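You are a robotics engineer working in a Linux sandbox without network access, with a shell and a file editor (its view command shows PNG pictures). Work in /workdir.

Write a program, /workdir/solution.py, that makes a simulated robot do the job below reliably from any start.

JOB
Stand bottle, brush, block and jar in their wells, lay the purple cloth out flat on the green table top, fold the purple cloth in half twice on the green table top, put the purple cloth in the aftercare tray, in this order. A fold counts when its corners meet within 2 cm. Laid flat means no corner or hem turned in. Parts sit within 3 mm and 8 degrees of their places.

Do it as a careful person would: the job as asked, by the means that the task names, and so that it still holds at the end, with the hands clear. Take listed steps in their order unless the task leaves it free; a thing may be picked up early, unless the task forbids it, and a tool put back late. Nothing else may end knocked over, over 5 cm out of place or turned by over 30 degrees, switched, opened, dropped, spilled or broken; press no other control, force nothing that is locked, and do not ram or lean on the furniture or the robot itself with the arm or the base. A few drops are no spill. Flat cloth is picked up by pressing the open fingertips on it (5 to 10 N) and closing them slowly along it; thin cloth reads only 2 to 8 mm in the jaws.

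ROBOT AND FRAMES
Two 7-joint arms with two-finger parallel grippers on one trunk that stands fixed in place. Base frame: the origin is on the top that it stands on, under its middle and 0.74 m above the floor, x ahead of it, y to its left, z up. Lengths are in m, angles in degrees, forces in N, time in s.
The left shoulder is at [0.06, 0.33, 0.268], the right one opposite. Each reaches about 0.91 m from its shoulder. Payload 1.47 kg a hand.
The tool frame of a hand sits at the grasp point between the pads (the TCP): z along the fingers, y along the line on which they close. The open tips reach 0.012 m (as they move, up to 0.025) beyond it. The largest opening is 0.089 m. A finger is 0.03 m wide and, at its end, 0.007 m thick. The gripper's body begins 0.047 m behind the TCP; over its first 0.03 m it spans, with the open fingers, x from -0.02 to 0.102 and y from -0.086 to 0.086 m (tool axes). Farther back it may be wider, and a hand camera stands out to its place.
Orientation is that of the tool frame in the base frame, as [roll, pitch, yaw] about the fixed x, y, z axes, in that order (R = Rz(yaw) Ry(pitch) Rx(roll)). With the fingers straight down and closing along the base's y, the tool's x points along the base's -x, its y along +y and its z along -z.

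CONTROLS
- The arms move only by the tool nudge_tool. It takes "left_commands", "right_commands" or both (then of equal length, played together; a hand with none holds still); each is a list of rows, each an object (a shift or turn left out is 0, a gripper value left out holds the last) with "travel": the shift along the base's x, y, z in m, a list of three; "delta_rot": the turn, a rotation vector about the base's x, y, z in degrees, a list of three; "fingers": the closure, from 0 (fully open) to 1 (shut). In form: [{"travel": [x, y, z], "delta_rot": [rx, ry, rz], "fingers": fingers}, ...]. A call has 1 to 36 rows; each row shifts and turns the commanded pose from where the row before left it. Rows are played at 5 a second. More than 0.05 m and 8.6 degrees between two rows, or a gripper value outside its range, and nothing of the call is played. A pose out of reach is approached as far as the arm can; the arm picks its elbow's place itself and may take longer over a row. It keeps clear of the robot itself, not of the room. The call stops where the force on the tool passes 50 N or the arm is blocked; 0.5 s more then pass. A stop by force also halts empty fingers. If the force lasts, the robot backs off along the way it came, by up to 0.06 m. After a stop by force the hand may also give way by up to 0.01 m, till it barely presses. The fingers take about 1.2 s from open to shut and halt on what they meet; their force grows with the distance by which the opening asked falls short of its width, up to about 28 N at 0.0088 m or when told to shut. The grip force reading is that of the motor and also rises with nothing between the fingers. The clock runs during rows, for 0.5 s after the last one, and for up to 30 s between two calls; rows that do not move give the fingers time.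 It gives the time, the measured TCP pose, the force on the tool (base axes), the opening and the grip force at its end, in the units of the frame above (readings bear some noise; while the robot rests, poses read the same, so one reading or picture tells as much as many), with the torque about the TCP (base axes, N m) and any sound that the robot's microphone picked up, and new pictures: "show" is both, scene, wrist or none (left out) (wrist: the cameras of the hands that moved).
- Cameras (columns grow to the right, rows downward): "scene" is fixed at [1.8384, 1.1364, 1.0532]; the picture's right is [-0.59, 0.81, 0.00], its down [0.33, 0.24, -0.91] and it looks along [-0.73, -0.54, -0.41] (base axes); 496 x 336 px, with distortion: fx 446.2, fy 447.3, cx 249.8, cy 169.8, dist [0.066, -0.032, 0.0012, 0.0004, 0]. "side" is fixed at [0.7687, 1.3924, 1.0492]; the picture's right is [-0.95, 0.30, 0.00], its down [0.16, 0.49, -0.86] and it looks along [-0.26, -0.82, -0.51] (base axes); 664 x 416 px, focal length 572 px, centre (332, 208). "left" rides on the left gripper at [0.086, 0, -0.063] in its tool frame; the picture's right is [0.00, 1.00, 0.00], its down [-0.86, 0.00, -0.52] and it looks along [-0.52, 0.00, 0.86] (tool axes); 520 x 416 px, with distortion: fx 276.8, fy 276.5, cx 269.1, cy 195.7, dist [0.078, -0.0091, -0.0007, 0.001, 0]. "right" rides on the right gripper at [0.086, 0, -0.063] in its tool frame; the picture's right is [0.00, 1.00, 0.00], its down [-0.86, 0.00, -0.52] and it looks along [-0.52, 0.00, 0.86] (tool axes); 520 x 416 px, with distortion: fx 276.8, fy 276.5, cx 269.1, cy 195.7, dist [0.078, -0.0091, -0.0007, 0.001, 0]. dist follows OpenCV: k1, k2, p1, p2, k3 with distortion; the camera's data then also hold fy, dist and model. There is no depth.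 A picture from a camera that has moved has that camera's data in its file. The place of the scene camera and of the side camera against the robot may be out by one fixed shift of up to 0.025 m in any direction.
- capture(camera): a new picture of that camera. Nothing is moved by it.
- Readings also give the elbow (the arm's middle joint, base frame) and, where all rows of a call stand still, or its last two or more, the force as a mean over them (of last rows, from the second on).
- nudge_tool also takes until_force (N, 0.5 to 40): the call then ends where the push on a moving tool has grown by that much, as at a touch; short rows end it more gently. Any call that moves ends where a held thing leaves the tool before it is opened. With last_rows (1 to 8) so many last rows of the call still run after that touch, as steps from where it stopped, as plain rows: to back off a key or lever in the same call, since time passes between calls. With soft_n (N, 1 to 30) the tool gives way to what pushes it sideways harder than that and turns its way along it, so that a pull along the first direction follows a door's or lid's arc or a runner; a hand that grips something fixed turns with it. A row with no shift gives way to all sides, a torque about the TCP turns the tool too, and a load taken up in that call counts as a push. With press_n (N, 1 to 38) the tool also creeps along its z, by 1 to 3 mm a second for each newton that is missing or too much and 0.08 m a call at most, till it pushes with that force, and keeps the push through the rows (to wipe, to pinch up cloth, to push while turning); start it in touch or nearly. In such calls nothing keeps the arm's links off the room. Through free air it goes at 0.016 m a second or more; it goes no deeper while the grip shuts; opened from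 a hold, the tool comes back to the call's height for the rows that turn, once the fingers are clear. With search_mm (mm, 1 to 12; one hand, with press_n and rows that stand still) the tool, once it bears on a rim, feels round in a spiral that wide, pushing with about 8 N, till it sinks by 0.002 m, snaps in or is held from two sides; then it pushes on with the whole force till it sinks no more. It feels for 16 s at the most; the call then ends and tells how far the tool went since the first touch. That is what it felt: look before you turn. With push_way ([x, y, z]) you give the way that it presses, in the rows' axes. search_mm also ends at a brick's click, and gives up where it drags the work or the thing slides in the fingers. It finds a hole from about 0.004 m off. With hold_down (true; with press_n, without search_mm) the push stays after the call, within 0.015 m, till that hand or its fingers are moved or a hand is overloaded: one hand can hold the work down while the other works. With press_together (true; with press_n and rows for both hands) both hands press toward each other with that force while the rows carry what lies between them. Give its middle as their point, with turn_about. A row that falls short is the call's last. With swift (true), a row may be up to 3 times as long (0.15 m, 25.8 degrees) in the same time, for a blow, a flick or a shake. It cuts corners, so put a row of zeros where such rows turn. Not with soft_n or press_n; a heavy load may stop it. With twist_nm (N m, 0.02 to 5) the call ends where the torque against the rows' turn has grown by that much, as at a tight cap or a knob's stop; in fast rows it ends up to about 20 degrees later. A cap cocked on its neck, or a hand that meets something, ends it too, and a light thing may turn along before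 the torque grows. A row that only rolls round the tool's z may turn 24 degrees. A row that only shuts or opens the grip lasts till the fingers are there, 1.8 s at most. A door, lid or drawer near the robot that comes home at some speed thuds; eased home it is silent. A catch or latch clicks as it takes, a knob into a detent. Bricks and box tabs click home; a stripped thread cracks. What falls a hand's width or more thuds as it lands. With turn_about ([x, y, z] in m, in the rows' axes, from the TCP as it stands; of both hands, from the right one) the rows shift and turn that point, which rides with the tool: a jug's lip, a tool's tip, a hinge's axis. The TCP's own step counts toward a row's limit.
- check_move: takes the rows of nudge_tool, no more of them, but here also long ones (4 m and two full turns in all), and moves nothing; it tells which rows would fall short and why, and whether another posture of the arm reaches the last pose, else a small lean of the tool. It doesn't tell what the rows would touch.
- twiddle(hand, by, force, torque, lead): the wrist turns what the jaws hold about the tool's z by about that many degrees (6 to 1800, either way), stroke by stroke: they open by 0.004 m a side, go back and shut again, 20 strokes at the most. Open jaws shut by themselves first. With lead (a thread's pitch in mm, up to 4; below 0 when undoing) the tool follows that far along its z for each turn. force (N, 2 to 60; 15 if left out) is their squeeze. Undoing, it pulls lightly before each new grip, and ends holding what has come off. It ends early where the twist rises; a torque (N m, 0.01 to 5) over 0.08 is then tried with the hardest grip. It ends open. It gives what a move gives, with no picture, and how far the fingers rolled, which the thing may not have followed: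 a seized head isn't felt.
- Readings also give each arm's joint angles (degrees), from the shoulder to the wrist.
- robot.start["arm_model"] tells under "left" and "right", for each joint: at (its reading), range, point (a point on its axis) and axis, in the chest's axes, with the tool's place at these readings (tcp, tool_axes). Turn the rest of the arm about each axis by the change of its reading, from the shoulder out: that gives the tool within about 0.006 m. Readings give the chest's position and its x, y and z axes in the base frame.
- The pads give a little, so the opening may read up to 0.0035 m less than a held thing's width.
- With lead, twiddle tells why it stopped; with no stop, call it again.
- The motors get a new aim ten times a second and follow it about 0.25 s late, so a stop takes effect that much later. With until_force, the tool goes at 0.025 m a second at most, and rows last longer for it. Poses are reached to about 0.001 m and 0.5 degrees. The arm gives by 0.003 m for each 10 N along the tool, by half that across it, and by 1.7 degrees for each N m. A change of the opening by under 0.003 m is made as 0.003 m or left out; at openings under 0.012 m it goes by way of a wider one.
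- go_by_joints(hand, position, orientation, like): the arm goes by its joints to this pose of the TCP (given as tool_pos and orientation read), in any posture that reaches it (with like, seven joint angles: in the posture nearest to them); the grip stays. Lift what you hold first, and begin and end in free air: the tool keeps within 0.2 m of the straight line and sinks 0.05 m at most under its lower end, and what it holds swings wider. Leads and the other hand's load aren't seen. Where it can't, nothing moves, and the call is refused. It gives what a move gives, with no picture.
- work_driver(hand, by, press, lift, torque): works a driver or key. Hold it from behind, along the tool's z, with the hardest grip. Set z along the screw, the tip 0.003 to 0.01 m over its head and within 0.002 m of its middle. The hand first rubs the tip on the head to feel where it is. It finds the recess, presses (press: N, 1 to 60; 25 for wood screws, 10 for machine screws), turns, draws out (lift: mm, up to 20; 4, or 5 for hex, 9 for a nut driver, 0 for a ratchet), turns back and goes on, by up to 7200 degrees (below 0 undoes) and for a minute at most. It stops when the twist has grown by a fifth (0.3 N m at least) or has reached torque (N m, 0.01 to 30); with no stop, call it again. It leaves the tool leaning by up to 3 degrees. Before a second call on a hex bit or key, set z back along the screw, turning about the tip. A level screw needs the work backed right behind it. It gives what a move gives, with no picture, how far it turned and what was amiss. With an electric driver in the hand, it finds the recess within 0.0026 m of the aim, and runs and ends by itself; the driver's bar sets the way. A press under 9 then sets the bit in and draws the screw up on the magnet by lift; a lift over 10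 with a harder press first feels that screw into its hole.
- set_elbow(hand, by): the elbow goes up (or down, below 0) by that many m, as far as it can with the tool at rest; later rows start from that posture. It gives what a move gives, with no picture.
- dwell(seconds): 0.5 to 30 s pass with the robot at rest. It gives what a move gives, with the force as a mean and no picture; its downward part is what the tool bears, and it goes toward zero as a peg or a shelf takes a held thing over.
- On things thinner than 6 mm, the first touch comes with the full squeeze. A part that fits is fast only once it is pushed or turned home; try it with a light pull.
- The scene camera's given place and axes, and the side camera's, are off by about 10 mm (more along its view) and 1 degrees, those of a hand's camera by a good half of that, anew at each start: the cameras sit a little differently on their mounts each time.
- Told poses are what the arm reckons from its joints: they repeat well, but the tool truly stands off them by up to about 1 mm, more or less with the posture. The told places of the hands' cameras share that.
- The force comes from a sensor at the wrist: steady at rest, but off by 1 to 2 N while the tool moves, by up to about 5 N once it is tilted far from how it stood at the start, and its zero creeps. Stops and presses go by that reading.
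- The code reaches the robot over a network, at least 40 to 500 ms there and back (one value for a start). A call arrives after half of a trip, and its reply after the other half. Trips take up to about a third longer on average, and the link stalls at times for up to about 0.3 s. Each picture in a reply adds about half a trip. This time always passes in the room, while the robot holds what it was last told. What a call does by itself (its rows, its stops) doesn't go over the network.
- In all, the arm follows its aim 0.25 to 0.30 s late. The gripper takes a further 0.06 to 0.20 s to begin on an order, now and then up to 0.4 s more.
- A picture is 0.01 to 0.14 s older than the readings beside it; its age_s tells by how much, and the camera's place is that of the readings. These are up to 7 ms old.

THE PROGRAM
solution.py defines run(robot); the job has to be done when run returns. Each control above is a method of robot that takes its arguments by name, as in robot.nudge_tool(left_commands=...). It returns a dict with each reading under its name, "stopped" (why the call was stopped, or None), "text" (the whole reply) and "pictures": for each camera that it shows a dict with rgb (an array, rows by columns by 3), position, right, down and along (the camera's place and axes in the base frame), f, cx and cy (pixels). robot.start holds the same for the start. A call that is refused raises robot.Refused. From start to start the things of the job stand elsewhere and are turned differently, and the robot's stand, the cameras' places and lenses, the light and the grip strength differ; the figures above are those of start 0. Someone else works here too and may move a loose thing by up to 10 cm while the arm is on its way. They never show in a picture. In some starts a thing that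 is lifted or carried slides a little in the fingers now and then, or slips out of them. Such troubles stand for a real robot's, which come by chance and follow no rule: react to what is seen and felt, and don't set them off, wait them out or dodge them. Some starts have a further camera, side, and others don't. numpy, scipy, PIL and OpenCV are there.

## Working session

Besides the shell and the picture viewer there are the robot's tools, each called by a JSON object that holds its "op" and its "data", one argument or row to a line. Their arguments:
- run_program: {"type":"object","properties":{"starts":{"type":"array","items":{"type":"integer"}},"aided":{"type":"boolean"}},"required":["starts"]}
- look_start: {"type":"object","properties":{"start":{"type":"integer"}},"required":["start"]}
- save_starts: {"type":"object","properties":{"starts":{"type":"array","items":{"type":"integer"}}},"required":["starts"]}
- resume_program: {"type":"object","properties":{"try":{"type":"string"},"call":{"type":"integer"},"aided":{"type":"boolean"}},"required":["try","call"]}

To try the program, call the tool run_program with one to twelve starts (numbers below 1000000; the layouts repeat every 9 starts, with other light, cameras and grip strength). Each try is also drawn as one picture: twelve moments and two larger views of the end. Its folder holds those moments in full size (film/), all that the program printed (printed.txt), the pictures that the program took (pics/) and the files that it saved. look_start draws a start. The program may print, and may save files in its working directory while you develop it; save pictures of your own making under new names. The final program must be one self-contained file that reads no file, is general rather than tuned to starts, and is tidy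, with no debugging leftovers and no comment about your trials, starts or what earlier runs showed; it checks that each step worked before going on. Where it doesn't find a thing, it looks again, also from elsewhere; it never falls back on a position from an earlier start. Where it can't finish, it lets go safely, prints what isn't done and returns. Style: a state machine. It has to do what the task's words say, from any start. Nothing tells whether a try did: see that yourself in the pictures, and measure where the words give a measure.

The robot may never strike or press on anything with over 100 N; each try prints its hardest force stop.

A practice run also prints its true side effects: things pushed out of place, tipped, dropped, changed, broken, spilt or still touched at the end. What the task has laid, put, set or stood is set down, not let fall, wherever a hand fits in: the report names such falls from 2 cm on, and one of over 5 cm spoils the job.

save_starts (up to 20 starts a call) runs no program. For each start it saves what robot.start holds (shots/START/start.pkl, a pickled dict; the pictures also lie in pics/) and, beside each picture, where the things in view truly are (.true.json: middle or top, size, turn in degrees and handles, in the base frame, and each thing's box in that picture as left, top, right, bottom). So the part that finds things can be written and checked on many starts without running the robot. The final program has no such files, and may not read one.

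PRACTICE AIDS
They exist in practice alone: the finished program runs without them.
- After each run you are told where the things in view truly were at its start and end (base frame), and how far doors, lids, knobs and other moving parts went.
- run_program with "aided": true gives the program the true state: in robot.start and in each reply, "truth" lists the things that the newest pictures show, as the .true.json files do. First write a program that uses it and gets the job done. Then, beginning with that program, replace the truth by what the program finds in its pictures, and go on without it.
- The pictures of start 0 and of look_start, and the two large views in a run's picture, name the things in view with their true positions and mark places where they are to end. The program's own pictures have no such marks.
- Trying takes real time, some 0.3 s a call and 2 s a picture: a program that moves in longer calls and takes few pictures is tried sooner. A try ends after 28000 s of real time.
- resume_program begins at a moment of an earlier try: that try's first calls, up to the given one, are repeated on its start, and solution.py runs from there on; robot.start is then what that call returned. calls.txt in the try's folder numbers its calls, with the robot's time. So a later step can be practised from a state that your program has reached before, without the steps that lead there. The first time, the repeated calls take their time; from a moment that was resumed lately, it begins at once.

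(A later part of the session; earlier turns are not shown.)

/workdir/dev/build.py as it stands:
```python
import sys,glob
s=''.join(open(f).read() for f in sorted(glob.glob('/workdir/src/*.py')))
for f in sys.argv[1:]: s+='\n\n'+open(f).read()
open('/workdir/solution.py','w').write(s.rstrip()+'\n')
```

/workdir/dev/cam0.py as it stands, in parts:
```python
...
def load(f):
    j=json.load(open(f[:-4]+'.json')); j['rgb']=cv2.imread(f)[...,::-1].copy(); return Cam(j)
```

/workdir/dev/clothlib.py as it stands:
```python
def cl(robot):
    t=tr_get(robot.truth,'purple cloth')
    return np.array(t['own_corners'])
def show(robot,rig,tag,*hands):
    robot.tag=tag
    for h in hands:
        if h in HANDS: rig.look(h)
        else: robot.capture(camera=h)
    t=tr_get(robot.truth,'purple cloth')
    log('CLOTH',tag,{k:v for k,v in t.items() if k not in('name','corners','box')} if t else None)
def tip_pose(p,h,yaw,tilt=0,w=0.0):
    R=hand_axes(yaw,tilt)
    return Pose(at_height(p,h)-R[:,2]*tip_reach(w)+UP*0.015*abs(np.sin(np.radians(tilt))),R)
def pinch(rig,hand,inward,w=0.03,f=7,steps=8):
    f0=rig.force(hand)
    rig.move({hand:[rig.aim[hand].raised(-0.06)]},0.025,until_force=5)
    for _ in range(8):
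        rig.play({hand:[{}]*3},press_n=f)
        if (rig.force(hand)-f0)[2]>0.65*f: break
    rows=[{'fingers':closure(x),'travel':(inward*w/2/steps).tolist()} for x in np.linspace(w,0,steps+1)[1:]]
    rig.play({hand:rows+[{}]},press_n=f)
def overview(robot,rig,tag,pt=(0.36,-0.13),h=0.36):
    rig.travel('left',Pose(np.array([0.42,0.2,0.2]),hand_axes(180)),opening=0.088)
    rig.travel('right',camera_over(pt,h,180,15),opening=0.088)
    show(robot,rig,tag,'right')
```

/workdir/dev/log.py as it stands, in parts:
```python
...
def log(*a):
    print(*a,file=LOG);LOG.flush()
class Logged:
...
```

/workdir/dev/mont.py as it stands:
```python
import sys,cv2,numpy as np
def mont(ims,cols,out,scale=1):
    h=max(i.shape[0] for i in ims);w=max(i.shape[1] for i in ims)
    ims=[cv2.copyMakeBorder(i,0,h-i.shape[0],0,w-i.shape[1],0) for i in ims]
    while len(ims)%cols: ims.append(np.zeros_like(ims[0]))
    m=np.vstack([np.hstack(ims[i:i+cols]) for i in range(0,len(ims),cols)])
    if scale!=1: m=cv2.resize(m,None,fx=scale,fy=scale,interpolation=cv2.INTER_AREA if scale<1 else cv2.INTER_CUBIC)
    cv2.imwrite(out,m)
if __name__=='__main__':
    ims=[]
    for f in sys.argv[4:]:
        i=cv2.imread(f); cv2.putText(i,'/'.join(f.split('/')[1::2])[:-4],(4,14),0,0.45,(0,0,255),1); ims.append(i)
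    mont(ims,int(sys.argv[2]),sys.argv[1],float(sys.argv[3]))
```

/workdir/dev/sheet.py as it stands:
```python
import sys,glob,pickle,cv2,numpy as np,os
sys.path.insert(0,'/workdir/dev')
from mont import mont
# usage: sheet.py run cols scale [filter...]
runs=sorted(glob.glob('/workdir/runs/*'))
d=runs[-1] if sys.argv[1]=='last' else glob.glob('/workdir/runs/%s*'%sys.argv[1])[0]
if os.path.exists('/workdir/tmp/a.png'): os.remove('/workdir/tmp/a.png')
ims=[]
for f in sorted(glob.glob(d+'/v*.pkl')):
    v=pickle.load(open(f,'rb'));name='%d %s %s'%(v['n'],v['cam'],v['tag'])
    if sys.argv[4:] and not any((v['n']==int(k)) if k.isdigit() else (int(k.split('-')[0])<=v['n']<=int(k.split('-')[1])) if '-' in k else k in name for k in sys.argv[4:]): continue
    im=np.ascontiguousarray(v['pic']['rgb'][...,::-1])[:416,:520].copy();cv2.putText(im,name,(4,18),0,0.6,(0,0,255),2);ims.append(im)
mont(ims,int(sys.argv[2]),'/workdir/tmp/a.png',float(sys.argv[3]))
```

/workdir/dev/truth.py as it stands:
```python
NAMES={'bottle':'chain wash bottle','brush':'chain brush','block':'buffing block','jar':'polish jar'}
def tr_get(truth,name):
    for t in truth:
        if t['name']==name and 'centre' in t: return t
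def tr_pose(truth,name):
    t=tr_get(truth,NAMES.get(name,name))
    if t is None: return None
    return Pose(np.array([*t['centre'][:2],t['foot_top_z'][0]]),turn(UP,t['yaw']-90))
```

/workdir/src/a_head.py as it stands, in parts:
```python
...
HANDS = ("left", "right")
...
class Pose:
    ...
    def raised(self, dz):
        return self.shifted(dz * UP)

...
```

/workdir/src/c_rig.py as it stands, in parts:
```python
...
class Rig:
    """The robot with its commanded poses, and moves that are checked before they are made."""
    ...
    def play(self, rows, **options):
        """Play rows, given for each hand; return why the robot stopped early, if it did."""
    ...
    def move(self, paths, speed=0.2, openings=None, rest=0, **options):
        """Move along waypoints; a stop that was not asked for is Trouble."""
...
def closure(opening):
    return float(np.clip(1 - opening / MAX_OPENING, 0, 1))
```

```bash
cd /workdir && cat runs/010_start0/log.txt | cut -c1-330 | head -60; python3 dev/sheet.py 009 3 0.8; cat dev/t_c1.py
```

```text
  #1 198s nudge  l p[0.4488, 0.2891, 0.071] F[-0.3, -0.1, 0.4] w0.0021 q[33, 2, -27, 145, 1, 34, 5] r p[0.4494, 0.1402, 0.0738] F[-0.1, 0.1, -0.1] w0.0023 q[18, 46, 43, 90, -35, 58, 70]  
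span 0.150 [-0.37, -0.06, 0.38] [-0.15, -0.16, -0.11] 0.0021 0.0023
  #2 200s nudge  l p[0.4487, 0.2891, 0.071] F[-0.4, -0.1, 0.2] w0.0021 q[33, 2, -27, 145, 1, 34, 5] r p[0.4498, 0.1365, 0.0738] F[0.1, -0.1, -0.2] w0.0023 q[17, 45, 43, 91, -35, 58, 70]  
span 0.154 [-0.33, -0.07, 0.36] [0.08, -0.16, -0.14] 0.0021 0.0023
  #3 201s nudge  l p[0.4487, 0.2891, 0.071] F[-0.3, -0.3, 0.4] w0.0021 q[33, 2, -27, 145, 1, 34, 5] r p[0.4498, 0.1329, 0.0737] F[0.1, 0.1, -0.1] w0.0023 q[17, 45, 43, 92, -35, 58, 70]  
span 0.158 [-0.34, -0.26, 0.38] [0.12, -0.02, -0.14] 0.0021 0.0023
  #4 203s nudge  l p[0.4487, 0.289, 0.071] F[-0.3, -1.0, 0.3] w0.0023 q[33, 2, -27, 145, 1, 34, 5] r p[0.4496, 0.1289, 0.0736] F[0.2, 1.1, -0.2] w0.0028 q[16, 44, 43, 92, -34, 57, 70]  
span 0.162 [-0.35, -0.88, 0.43] [0.02, 0.89, -0.04] 0.0023 0.0028
  #5 capture left s0.162
CLOTH s0.162 {'centre': [0.36, 0.201, 0.019], 'top_z': 0.06, 'own_corners': [[0.477, 0.108, 0.007], [0.474, 0.29, 0.049], [0.227, 0.309, 0.001], [0.216, 0.125, 0.007]], 'lies_open': 0.69}
  #6 204s nudge  l p[0.4487, 0.2888, 0.0711] F[-0.5, -1.9, 0.5] w0.0028 q[33, 2, -27, 145, 1, 34, 5] r p[0.4495, 0.1246, 0.0741] F[0.2, 2.1, -0.4] w0.0028 q[15, 44, 43, 94, -34, 57, 70]  
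span 0.166 [-0.36, -1.9, 0.45] [0.16, 1.87, -0.27] 0.0028 0.0028
  #7 206s nudge  l p[0.4488, 0.2883, 0.0715] F[-0.4, -2.8, 0.5] w0.0032 q[33, 2, -27, 145, 2, 34, 5] r p[0.4492, 0.1209, 0.0742] F[-0.1, 2.9, -0.2] w0.0028 q[15, 43, 43, 94, -34, 56, 70]  
span 0.170 [-0.38, -2.83, 0.47] [-0.08, 2.85, -0.1] 0.0032 0.0028
  #8 207s nudge  l p[0.4488, 0.2882, 0.0715] F[-0.4, -2.9, 0.5] w0.0037 q[33, 2, -27, 145, 2, 34, 5] r p[0.4497, 0.1173, 0.0743] F[-0.1, 2.8, -0.1] w0.0028 q[14, 43, 43, 95, -34, 56, 69]  
span 0.174 [-0.37, -2.84, 0.46] [-0.23, 2.77, -0.13] 0.0037 0.0028
  #9 capture left s0.174
CLOTH s0.174 {'centre': [0.363, 0.195, 0.019], 'top_z': 0.06, 'own_corners': [[0.478, 0.093, 0.008], [0.474, 0.287, 0.054], [0.238, 0.313, 0.001], [0.217, 0.124, 0.007]], 'lies_open': 0.68}
  #10 209s nudge  l p[0.4488, 0.2878, 0.0715] F[-0.4, -4.1, 0.5] w0.0039 q[33, 2, -27, 145, 2, 34, 5] r p[0.4496, 0.1141, 0.074] F[-0.1, 3.8, -0.3] w0.0032 q[14, 42, 44, 96, -34, 56, 69]  
span 0.178 [-0.37, -4.0, 0.5] [-0.01, 3.91, -0.22] 0.0039 0.0032
  #11 210s nudge  l p[0.4483, 0.2892, 0.0709] F[-0.3, -0.3, 0.1] w0.0000 q[33, 2, -27, 144, 1, 34, 5] r p[0.4494, 0.1079, 0.0735] F[-0.1, 0.1, 0.1] w0.0023 q[13, 41, 44, 97, -34, 55, 69] STOP stopped in row 4 (left hand): the held thing left the tool 
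def run(robot):
    robot=Logged(robot);rig=Rig(robot)
    show(robot,rig,'start','left')
    C=cl(robot)
    g=Pose(at_height(C[1]+(-0.022,-0.018,0),0.03),hand_axes(90,0))
    rig.travel('left',g.raised(0.03),[g],opening=0.036)
    rig.travel('right',Pose(np.array([0.50,0.13,0.10]),hand_axes(100,-20)),opening=0.088)
    show(robot,rig,'hover','left','right')
    rig.move({'left':[g.raised(-0.01)]},0.02,until_force=3)
    rig.play({'left':[{}]*4},press_n=7)
    show(robot,rig,'pressed','left','right')
    rig.grip({'left':0},10,press_n=7)
    show(robot,rig,'closed','left','right')
    rig.move({'left':[rig.aim['left'].raised(0.05)]},0.05,rest=2)
    show(robot,rig,'lifted','left','right')
    rig.move({'left':[rig.aim['left'].raised(-0.046)]},0.05,rest=2)
    rig.grip({'left':0.036},4)
    show(robot,rig,'opened','right')
    rig.move({'left':[rig.aim['left'].raised(0.05)]},0.05,rest=2)
    show(robot,rig,'away','left','right')
```

View /workdir/start0/pics/000_side.png

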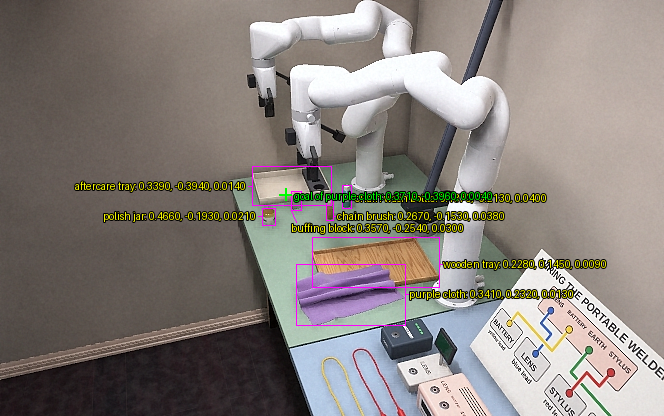

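```bash
cd /workdir && ls runs/00[5-9]*/v*.pkl | tr '\n' ' ' | cut -c1-2500; python3 - <<'E'
import pickle,glob,cv2,numpy as np,sys
sys.path.insert(0,'dev')
from mont import mont
ims=[]
for f in ['runs/005_start0/'+sorted(x.split('/')[-1] for x in glob.glob('runs/005_start0/v*left.pkl'))[0]]+sorted(glob.glob('runs/009_start0/v*.pkl'))[:3]:
    v=pickle.load(open(f,'rb'));ims.append(np.ascontiguousarray(v['pic']['rgb'][...,::-1]))
mont(ims,2,'tmp/a.png',1.4)
E
```

```text
runs/005_start0/v003_left.pkl runs/005_start0/v006_right.pkl runs/005_start0/v009_right.pkl runs/005_start0/v011_right.pkl runs/005_start0/v013_right.pkl runs/005_start0/v016_right.pkl runs/005_start0/v020_right.pkl runs/005_start0/v022_right.pkl runs/005_start0/v025_right.pkl runs/005_start0/v030_right.pkl runs/005_start0/v034_right.pkl runs/005_start0/v038_right.pkl runs/005_start0/v040_right.pkl runs/005_start0/v043_right.pkl runs/005_start0/v047_right.pkl runs/005_start0/v052_right.pkl runs/005_start0/v056_right.pkl runs/005_start0/v058_right.pkl runs/005_start0/v061_right.pkl runs/005_start0/v066_right.pkl runs/005_start0/v068_right.pkl runs/005_start0/v072_right.pkl runs/005_start0/v074_right.pkl runs/005_start0/v077_right.pkl runs/005_start0/v081_right.pkl runs/005_start0/v086_right.pkl runs/006_start0/v001_left.pkl runs/007_start0/v001_left.pkl runs/007_start0/v004_left.pkl runs/007_start0/v005_right.pkl runs/007_start0/v008_left.pkl runs/007_start0/v009_right.pkl runs/007_start0/v011_left.pkl runs/007_start0/v012_right.pkl runs/007_start0/v014_left.pkl runs/007_start0/v015_right.pkl runs/007_start0/v018_right.pkl runs/007_start0/v020_left.pkl runs/007_start0/v021_right.pkl runs/008_start0/v001_left.pkl runs/008_start0/v005_right.pkl runs/009_start0/v001_left.pkl runs/009_start0/v005_right.pkl 
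```

View /workdir/tmp/a.png

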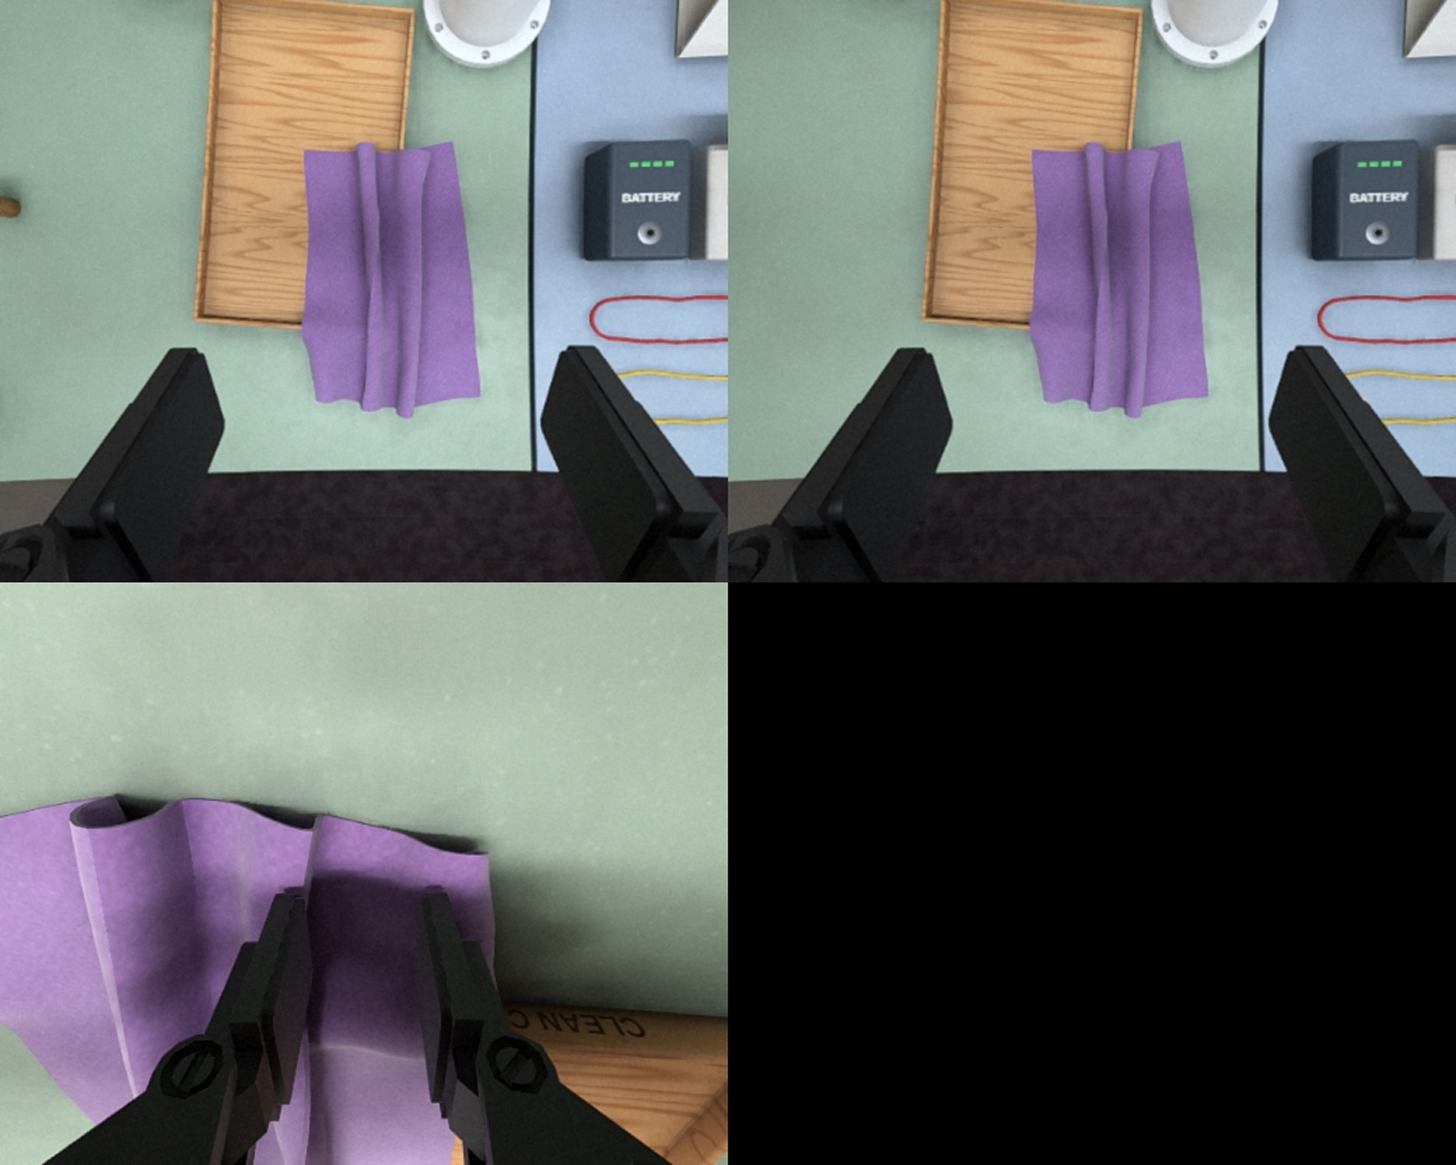

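```bash
cd /workdir && cat >> dev/clothlib.py <<'E'
def tension(rig,axis):
    r=rig.reading
    return (np.array(r['right_mean force'])-np.array(r['left_mean force']))@axis/2
E
cat > dev/t_c4.py <<'E'
def run(robot):
    robot=Logged(robot);rig=Rig(robot)
    Y=np.array([0,1.,0]);w=0.03
    def both(x,y,h,tilt,s): return {'left':tip_pose((x,y+s/2),h,180,tilt),'right':tip_pose((x,y-s/2),h,180,tilt)}
    def go(ps,speed,rest): rig.move({h:[p[h] for p in ps] for h in HANDS},speed,rest=rest)
    s=0.14
    go([both(0.45,0.215,0.05,0,s)],0.08,0)
    go([both(0.40,0.215,0.20,-10,s),both(0.38,0.19,0.30,-20,s)],0.12,3)
    t0=tension(rig,Y);log('t0',t0)
    show(robot,rig,'hang0','left','scene')
    while s<0.26:
        s+=0.006
        go([both(0.38,0.19,0.30,-20,s)],0.05,3)
        t=tension(rig,Y)-t0;log('span',s,t)
        if t>0.6: break
    s-=0.003
    show(robot,rig,'taut','left','scene')
    yc=-0.13;xf=0.50
    go([both(0.34,yc,0.30,-30,s),both(xf-0.30,yc,0.29,-35,s)],0.12,4)
    show(robot,rig,'hang','left','scene')
    go([both(xf-0.27,yc,0.255,-35,s),both(xf-0.17,yc,0.19,-25,s),both(xf-0.08,yc,0.10,-10,s),both(xf-0.03,yc,0.025,0,s),both(xf-0.012,yc,0.004,0,s)],0.1,1)
    show(robot,rig,'down','left','scene')
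    rig.play({h:[{'fingers':closure(x),'travel':(Y*k*w/2/4).tolist()} for x in np.linspace(0,w,5)[1:]]+[{}] for h,k in (('left',1),('right',-1))})
    rig.move({h:[rig.aim[h].raised(0.05)] for h in HANDS},0.08)
    show(robot,rig,'open','left')
    overview(robot,rig,'flat')
E
python3 dev/build.py dev/log.py dev/truth.py dev/clothlib.py dev/t_c4.py
```

```text
(no output)
```

{"op": "resume_program", "data": {
  "try": "009_start0",
  "call": 98,
  "aided": true
}}

```text
start 0: the program ran to its end; ended at 232 s after 24 calls; force stops 0; side effects: none; picture: runs/011_start0/film.png
truly, at the start (base frame, m): aftercare tray middle [0.339, -0.394, 0.014], turned 86.0 degrees; chain wash bottle middle [0.187, -0.213, 0.04], turned 103.0 degrees; chain brush middle [0.267, -0.153, 0.038], turned 98.0 degrees; buffing block middle [0.357, -0.254, 0.03], turned 100.0 degrees; polish jar middle [0.466, -0.193, 0.021], turned 91.0 degrees; purple cloth middle [0.341, 0.232, 0.013], its own corners [[0.457, 0.168, 0.001], [0.467, 0.328, 0.003], [0.196, 0.3, 0.001], [0.206, 0.143, 0.007]], 62% lying open; green table top top [0.185, -0.072, 0.0], turned -90.0 degrees; aftercare tray top [0.371, -0.396, 0.004], turned -94.0 degrees; wooden tray middle [0.228, 0.145, 0.009], turned 85.0 degrees
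truly, at the end (base frame, m): aftercare tray middle [0.338, -0.395, 0.014], turned 85.0 degrees; chain wash bottle middle [0.241, -0.455, 0.044], turned 57.0 degrees; chain brush middle [0.245, -0.412, 0.042], turned 78.0 degrees; buffing block middle [0.247, -0.375, 0.034], turned 86.0 degrees; polish jar middle [0.252, -0.327, 0.025], turned 91.0 degrees; purple cloth middle [0.387, -0.155, 0.004], its own corners [[0.513, -0.251, 0.001], [0.516, -0.03, 0.002], [0.241, -0.041, 0.001], [0.34, -0.258, 0.002]], 80% lying open; green table top top [0.185, -0.072, 0.0], turned -90.0 degrees; aftercare tray top [0.37, -0.398, 0.004], turned -95.0 degrees; wooden tray middle [0.228, 0.145, 0.009], turned 85.0 degrees; battery pack middle [0.27, 0.468, 0.025], turned 90.0 degrees; red lead middle [0.385, 0.538, 0.003]; yellow lead middle [0.465, 0.538, 0.003]; lens stand middle [0.269, 0.57, 0.055], turned 90.0 degrees
```

```bash
cd /workdir && grep -v '^  #' runs/011_start0/log.txt | cut -c1-300; python3 dev/sheet.py last 3 1
```

```text
t0 -0.13
CLOTH hang0 {'centre': [0.366, 0.163, 0.194], 'top_z': 0.312, 'own_corners': [[0.399, 0.142, 0.261], [0.403, 0.26, 0.295], [0.362, 0.249, 0.033], [0.39, 0.079, 0.085]], 'lies_open': 0.21}
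span 0.14600000000000002 0.04500000000000001
span 0.15200000000000002 0.065
span 0.15800000000000003 0.31
span 0.16400000000000003 1.5949999999999998
CLOTH taut {'centre': [0.369, 0.156, 0.195], 'top_z': 0.312, 'own_corners': [[0.399, 0.128, 0.258], [0.402, 0.271, 0.295], [0.384, 0.238, 0.033], [0.383, 0.052, 0.088]], 'lies_open': 0.17}
CLOTH hang {'centre': [0.188, -0.164, 0.19], 'top_z': 0.306, 'own_corners': [[0.204, -0.188, 0.249], [0.22, -0.05, 0.281], [0.202, -0.087, 0.027], [0.213, -0.269, 0.087]], 'lies_open': 0.17}
CLOTH down {'centre': [0.386, -0.154, 0.005], 'top_z': 0.031, 'own_corners': [[0.508, -0.217, 0.001], [0.513, -0.05, 0.004], [0.24, -0.041, 0.001], [0.34, -0.258, 0.002]], 'lies_open': 0.76}
CLOTH open {'centre': [0.387, -0.155, 0.004], 'top_z': 0.029, 'own_corners': [[0.513, -0.251, 0.001], [0.516, -0.03, 0.002], [0.241, -0.041, 0.001], [0.34, -0.258, 0.002]], 'lies_open': 0.8}
CLOTH flat {'centre': [0.387, -0.155, 0.004], 'top_z': 0.029, 'own_corners': [[0.513, -0.251, 0.001], [0.516, -0.03, 0.002], [0.241, -0.041, 0.001], [0.34, -0.258, 0.002]], 'lies_open': 0.8}
```

View /workdir/tmp/a.png

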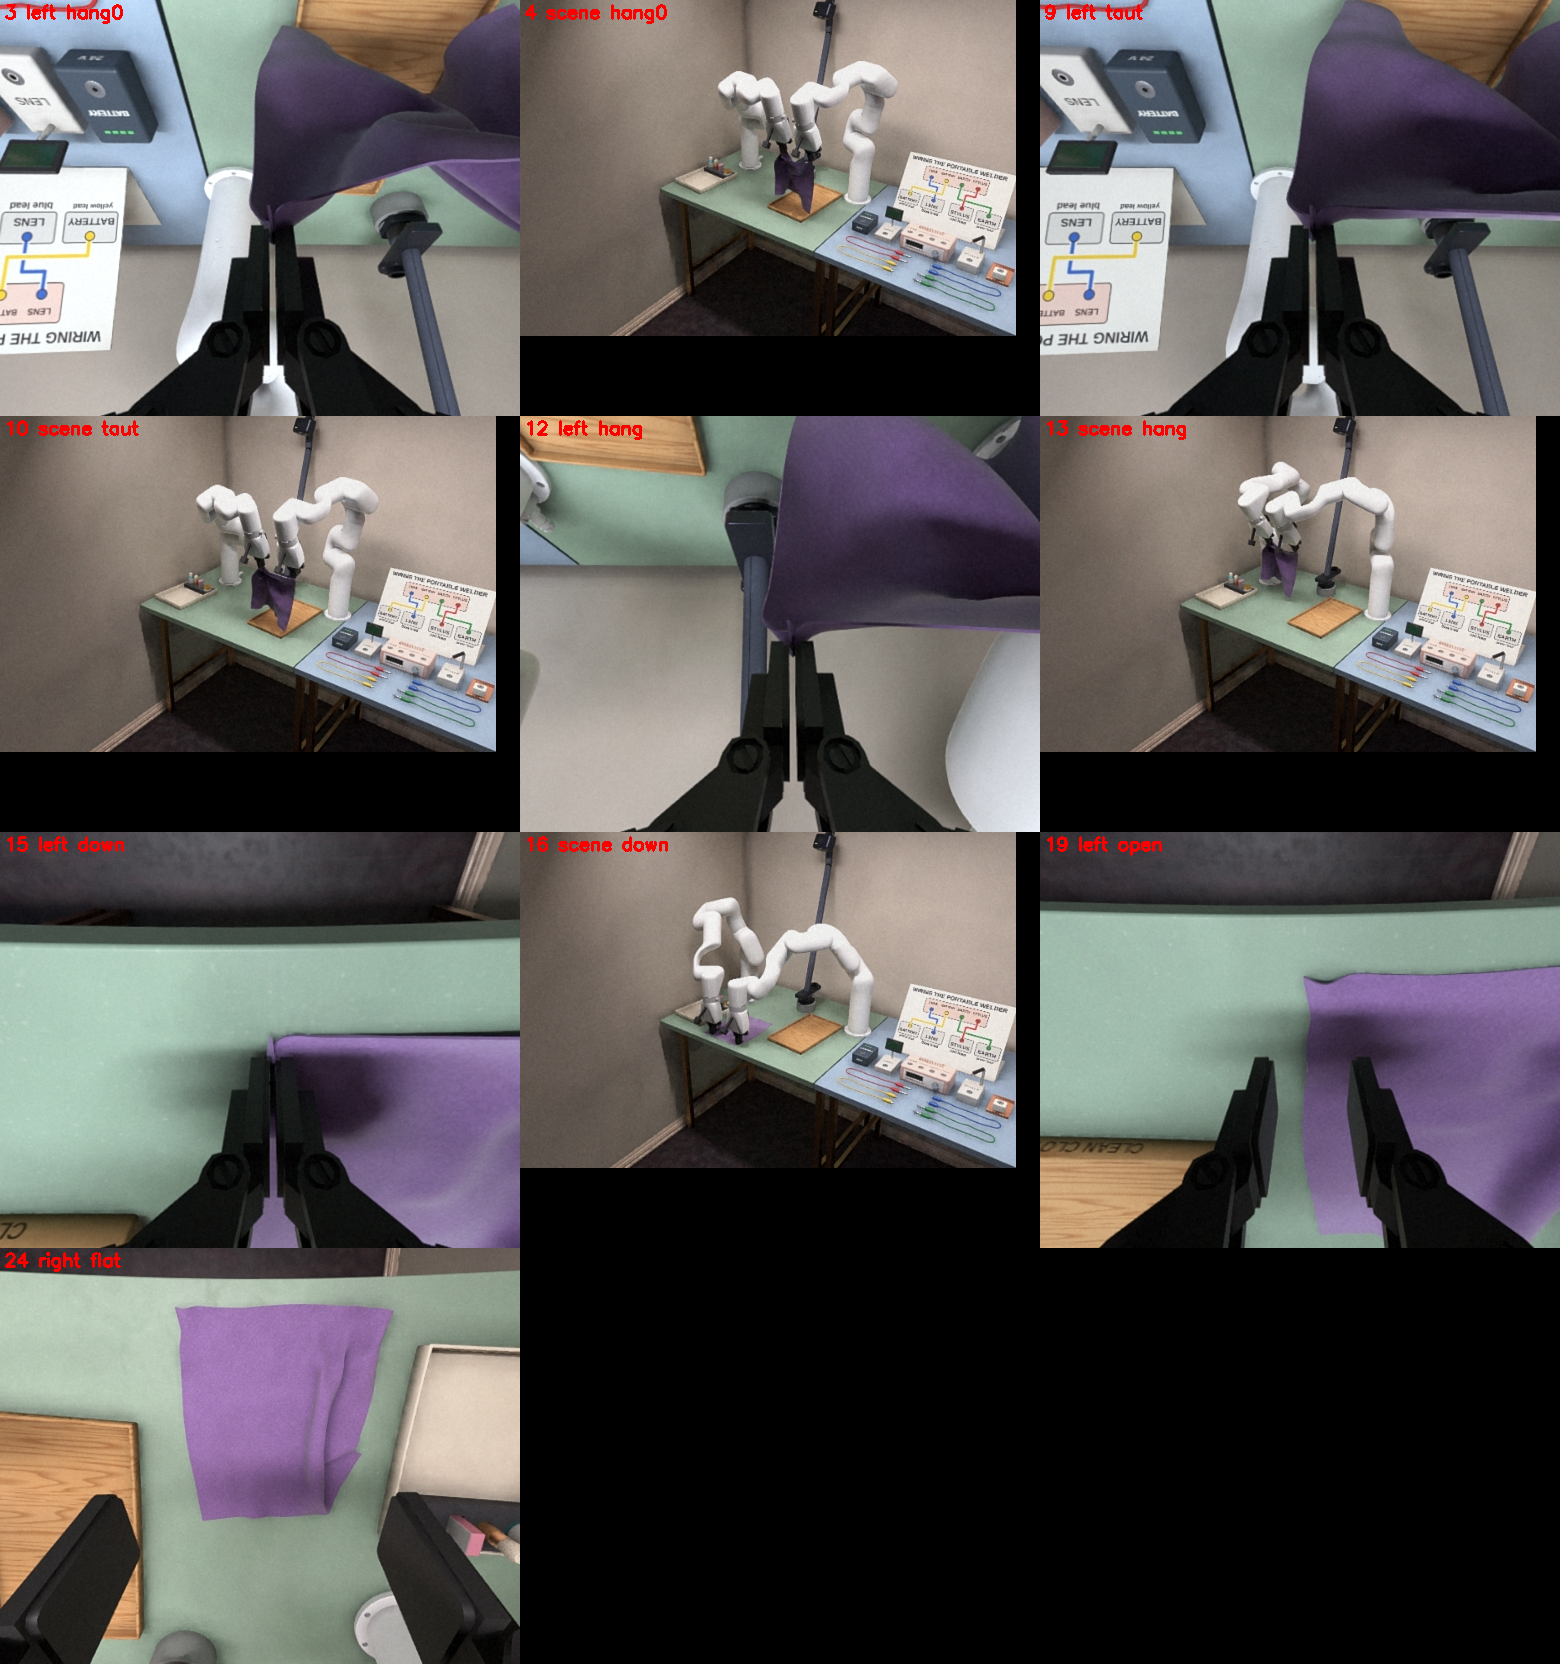

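```bash
cd /workdir && ls runs/011_start0 runs/011_start0/film; python3 - <<'E'
import pickle,glob,cv2,numpy as np,sys
sys.path.insert(0,'dev')
from mont import mont
ims=[]
for n,b in ((4,(230,120)),(10,(230,120)),(13,(190,110))):
    v=pickle.load(open('runs/011_start0/v%03d_scene.pkl'%n,'rb'));im=v['pic']['rgb'][...,::-1]
    ims.append(cv2.resize(np.clip(im[b[1]:b[1]+110,b[0]:b[0]+100]*1.6,0,255).astype(np.uint8),None,fx=5,fy=5,interpolation=cv2.INTER_CUBIC))
v=pickle.load(open('runs/011_start0/v024_right.pkl','rb'));im=v['pic']['rgb'][...,::-1]
ims.append(cv2.resize(im[40:290,160:410],None,fx=2,fy=2,interpolation=cv2.INTER_CUBIC))
mont(ims,4,'tmp/a.png',1)
E
```

```text
runs/011_start0:
calls.txt
film
film.png
log.txt
pics
printed.txt
solution.py
v003_left.pkl
v004_scene.pkl
v009_left.pkl
v010_scene.pkl
v012_left.pkl
v013_scene.pkl
v015_left.pkl
v016_scene.pkl
v019_left.pkl
v024_right.pkl

runs/011_start0/film:
00_193s.png
01_202s.png
02_202s.png
03_208s.png
04_208s.png
05_214s.png
06_214s.png
07_220s.png
08_220s.png
09_232s.png
10_232s.png
11_232s.png
```

View /workdir/tmp/a.png

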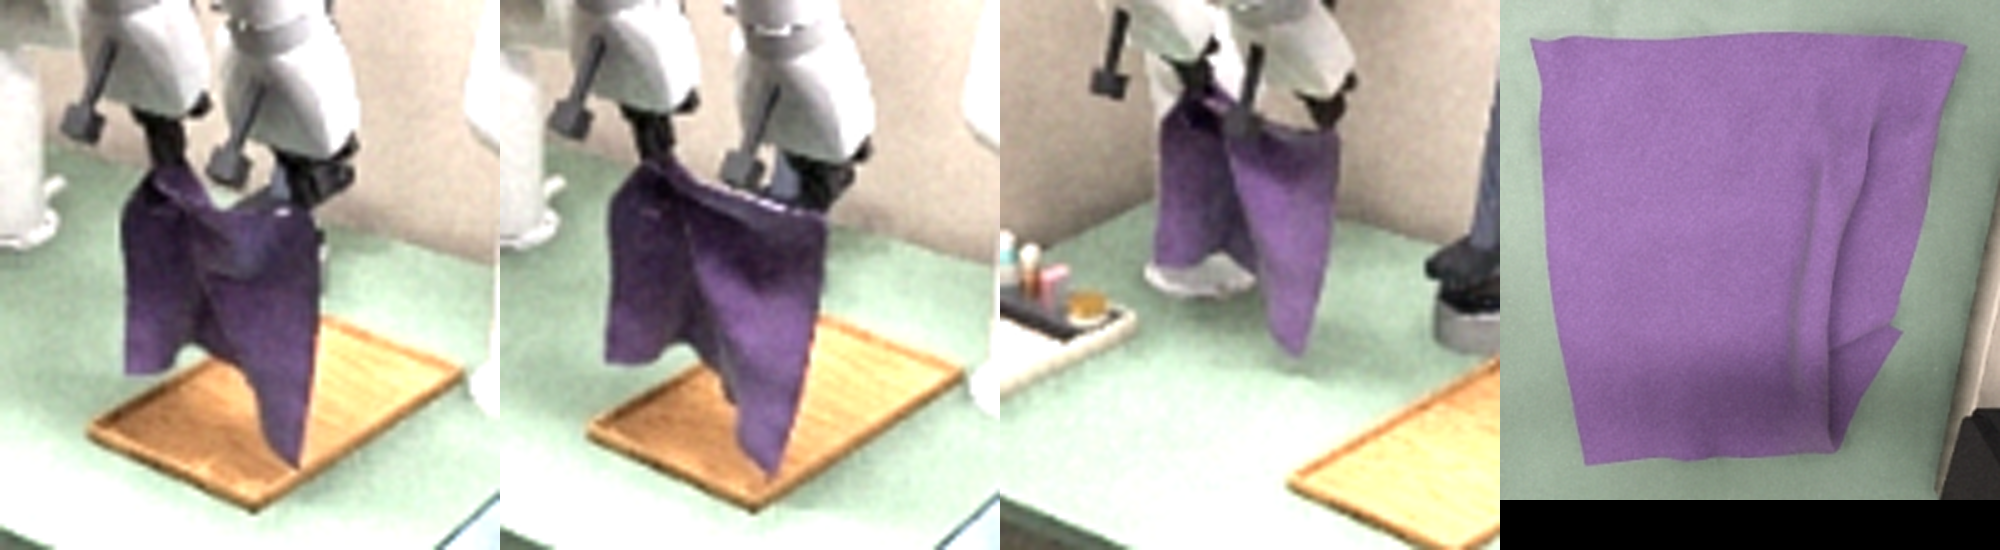

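View /workdir/runs/011_start0/film.png

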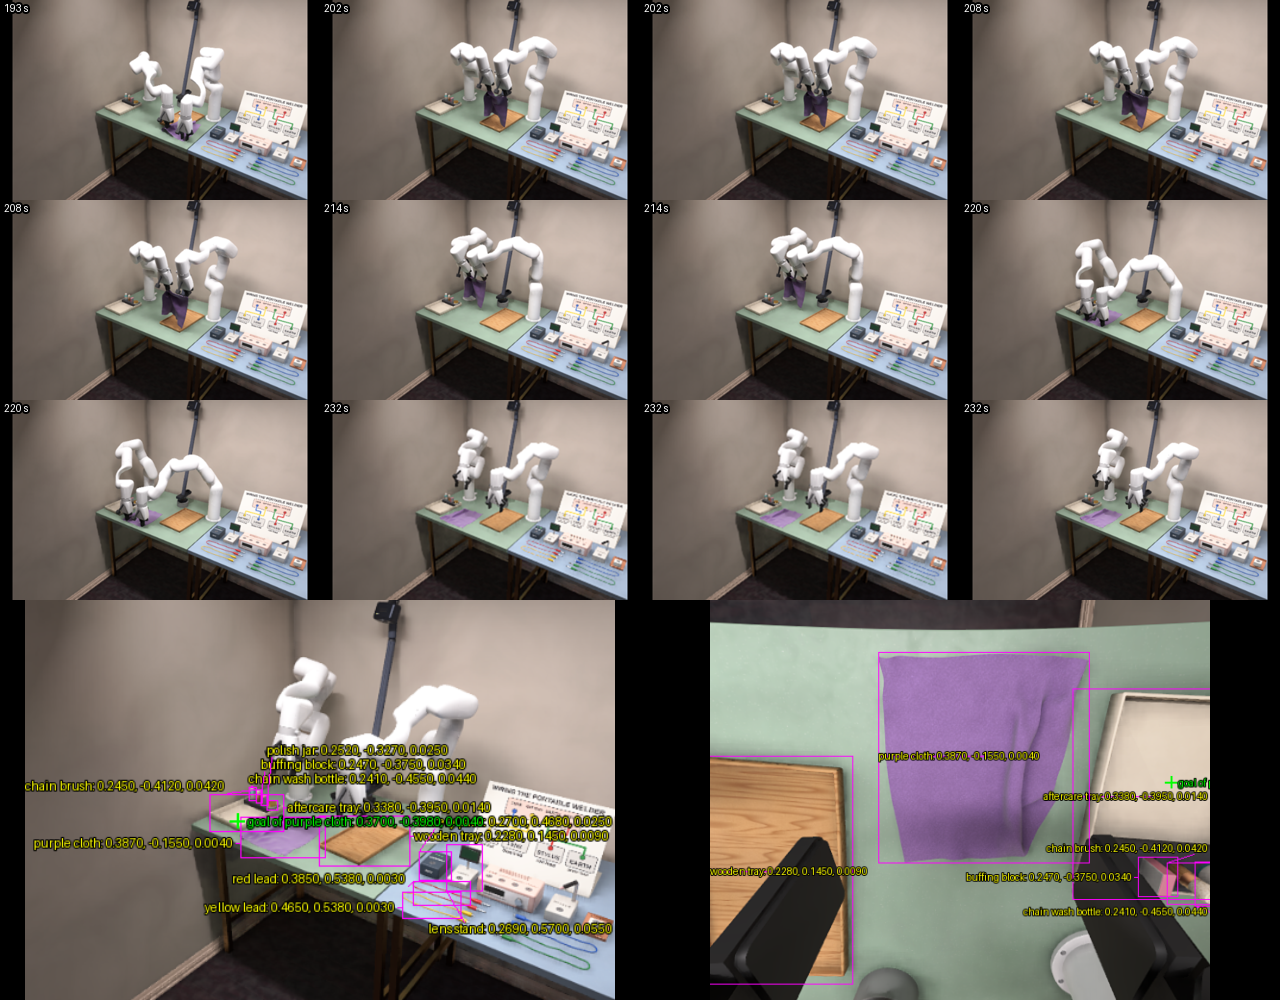

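```bash
cd /workdir && ls shots/0 shots/0/pics; python3 - <<'E'
import json,glob,numpy as np
for s in range(18):
    T=[]
    for f in glob.glob('shots/%d/pics/*.true.json'%s):
        j=json.load(open(f)); T+= j if isinstance(j,list) else j['things']
    c=[t for t in T if t['name']=='purple cloth' and 'own_corners' in t][0]
    w=[t for t in T if t['name']=='wooden tray'][0]
    C=np.array(c['own_corners']);a=np.radians(w['yaw']-90);R=np.array([[np.cos(a),-np.sin(a)],[np.sin(a),np.cos(a)]])
    L=(C[:,:2]-w['centre'][:2])@R
    print(s,c['lies_open'],' | '.join('%.3f %.3f z%.3f (t %.3f %.3f)'%(*C[i],*L[i]) for i in range(4)))
print(c,w)
E
```

```text
shots/0:
pics
start.pkl

shots/0/pics:
000_left.json
000_left.png
000_left.true.json
000_right.json
000_right.png
000_right.true.json
000_scene.json
000_scene.png
000_scene.true.json
000_side.json
000_side.png
000_side.true.json
0 0.62 0.457 0.168 z0.001 (t 0.226 0.043) | 0.467 0.328 z0.003 (t 0.222 0.203) | 0.196 0.300 z0.001 (t -0.045 0.152) | 0.206 0.143 z0.007 (t -0.022 -0.004)
1 0.63 0.458 0.135 z0.026 (t 0.160 0.007) | 0.464 0.327 z0.003 (t 0.136 0.198) | 0.195 0.302 z0.001 (t -0.126 0.131) | 0.205 0.142 z0.007 (t -0.091 -0.026)
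2 0.61 0.453 0.169 z0.001 (t 0.202 0.054) | 0.467 0.329 z0.003 (t 0.194 0.214) | 0.196 0.301 z0.001 (t -0.070 0.149) | 0.205 0.143 z0.007 (t -0.039 -0.007)
3 0.6 0.459 0.182 z0.006 (t 0.155 -0.043) | 0.465 0.319 z0.023 (t 0.164 0.094) | 0.198 0.301 z0.006 (t -0.104 0.081) | 0.205 0.143 z0.007 (t -0.099 -0.077)
4 0.61 0.452 0.190 z0.009 (t 0.184 0.039) | 0.468 0.327 z0.003 (t 0.210 0.175) | 0.196 0.300 z0.001 (t -0.064 0.167) | 0.204 0.144 z0.007 (t -0.066 0.011)
5 0.6 0.463 0.172 z0.006 (t 0.123 -0.050) | 0.462 0.318 z0.006 (t 0.129 0.095) | 0.196 0.299 z0.008 (t -0.137 0.090) | 0.204 0.143 z0.007 (t -0.138 -0.066)
6 0.61 0.455 0.157 z0.001 (t 0.153 0.100) | 0.467 0.328 z0.003 (t 0.106 0.265) | 0.196 0.299 z0.001 (t -0.139 0.145) | 0.208 0.145 z0.006 (t -0.075 0.005)
7 0.61 0.443 0.186 z0.003 (t 0.174 0.076) | 0.467 0.327 z0.003 (t 0.183 0.218) | 0.196 0.299 z0.001 (t -0.083 0.162) | 0.204 0.145 z0.007 (t -0.059 0.010)
8 0.61 0.447 0.180 z0.001 (t 0.184 0.020) | 0.468 0.328 z0.003 (t 0.238 0.160) | 0.196 0.300 z0.001 (t -0.033 0.193) | 0.207 0.143 z0.007 (t -0.058 0.038)
9 0.62 0.457 0.168 z0.001 (t 0.226 0.043) | 0.467 0.328 z0.003 (t 0.222 0.203) | 0.196 0.300 z0.001 (t -0.045 0.152) | 0.206 0.143 z0.007 (t -0.022 -0.004)
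10 0.63 0.458 0.135 z0.026 (t 0.160 0.007) | 0.464 0.327 z0.003 (t 0.136 0.198) | 0.195 0.302 z0.001 (t -0.126 0.131) | 0.205 0.142 z0.007 (t -0.091 -0.026)
11 0.61 0.453 0.169 z0.001 (t 0.202 0.054) | 0.467 0.329 z0.003 (t 0.194 0.214) | 0.196 0.301 z0.001 (t -0.070 0.149) | 0.205 0.143 z0.007 (t -0.039 -0.007)
12 0.6 0.459 0.182 z0.006 (t 0.155 -0.043) | 0.465 0.319 z0.023 (t 0.164 0.094) | 0.198 0.301 z0.006 (t -0.104 0.081) | 0.205 0.143 z0.007 (t -0.099 -0.077)
13 0.61 0.452 0.190 z0.009 (t 0.184 0.039) | 0.468 0.327 z0.003 (t 0.210 0.175) | 0.196 0.300 z0.001 (t -0.064 0.167) | 0.204 0.144 z0.007 (t -0.066 0.011)
14 0.6 0.463 0.172 z0.006 (t 0.123 -0.050) | 0.462 0.318 z0.006 (t 0.129 0.095) | 0.196 0.299 z0.008 (t -0.137 0.090) | 0.204 0.143 z0.007 (t -0.138 -0.066)
15 0.61 0.455 0.157 z0.001 (t 0.153 0.100) | 0.467 0.328 z0.003 (t 0.106 0.265) | 0.196 0.299 z0.001 (t -0.139 0.145) | 0.208 0.145 z0.006 (t -0.075 0.005)
16 0.61 0.443 0.186 z0.003 (t 0.174 0.076) | 0.467 0.328 z0.003 (t 0.183 0.219) | 0.196 0.299 z0.001 (t -0.083 0.162) | 0.204 0.145 z0.007 (t -0.059 0.010)
17 0.61 0.447 0.180 z0.001 (t 0.184 0.020) | 0.468 0.328 z0.003 (t 0.238 0.160) | 0.196 0.300 z0.001 (t -0.033 0.193) | 0.207 0.143 z0.007 (t -0.058 0.038)
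{'name': 'purple cloth', 'centre': [0.341, 0.238, 0.01], 'corners': [[0.464, 0.164, 0.017], [0.468, 0.328, 0.003], [0.196, 0.3, 0.001], [0.207, 0.143, 0.007]], 'top_z': 0.031, 'own_corners': [[0.447, 0.18, 0.001], [0.468, 0.328, 0.003], [0.196, 0.3, 0.001], [0.207, 0.143, 0.007]], 'lies_open': 0.61, 'box': [313, 256, 397, 301]} {'name': 'wooden tray', 'centre': [0.272, 0.119, 0.009], 'size': [0.2, 0.33, 0.018], 'yaw': 103.0, 'tilt': 0, 'foot_top_z': [0.0, 0.018], 'box': [294, 236, 391, 278]}
```

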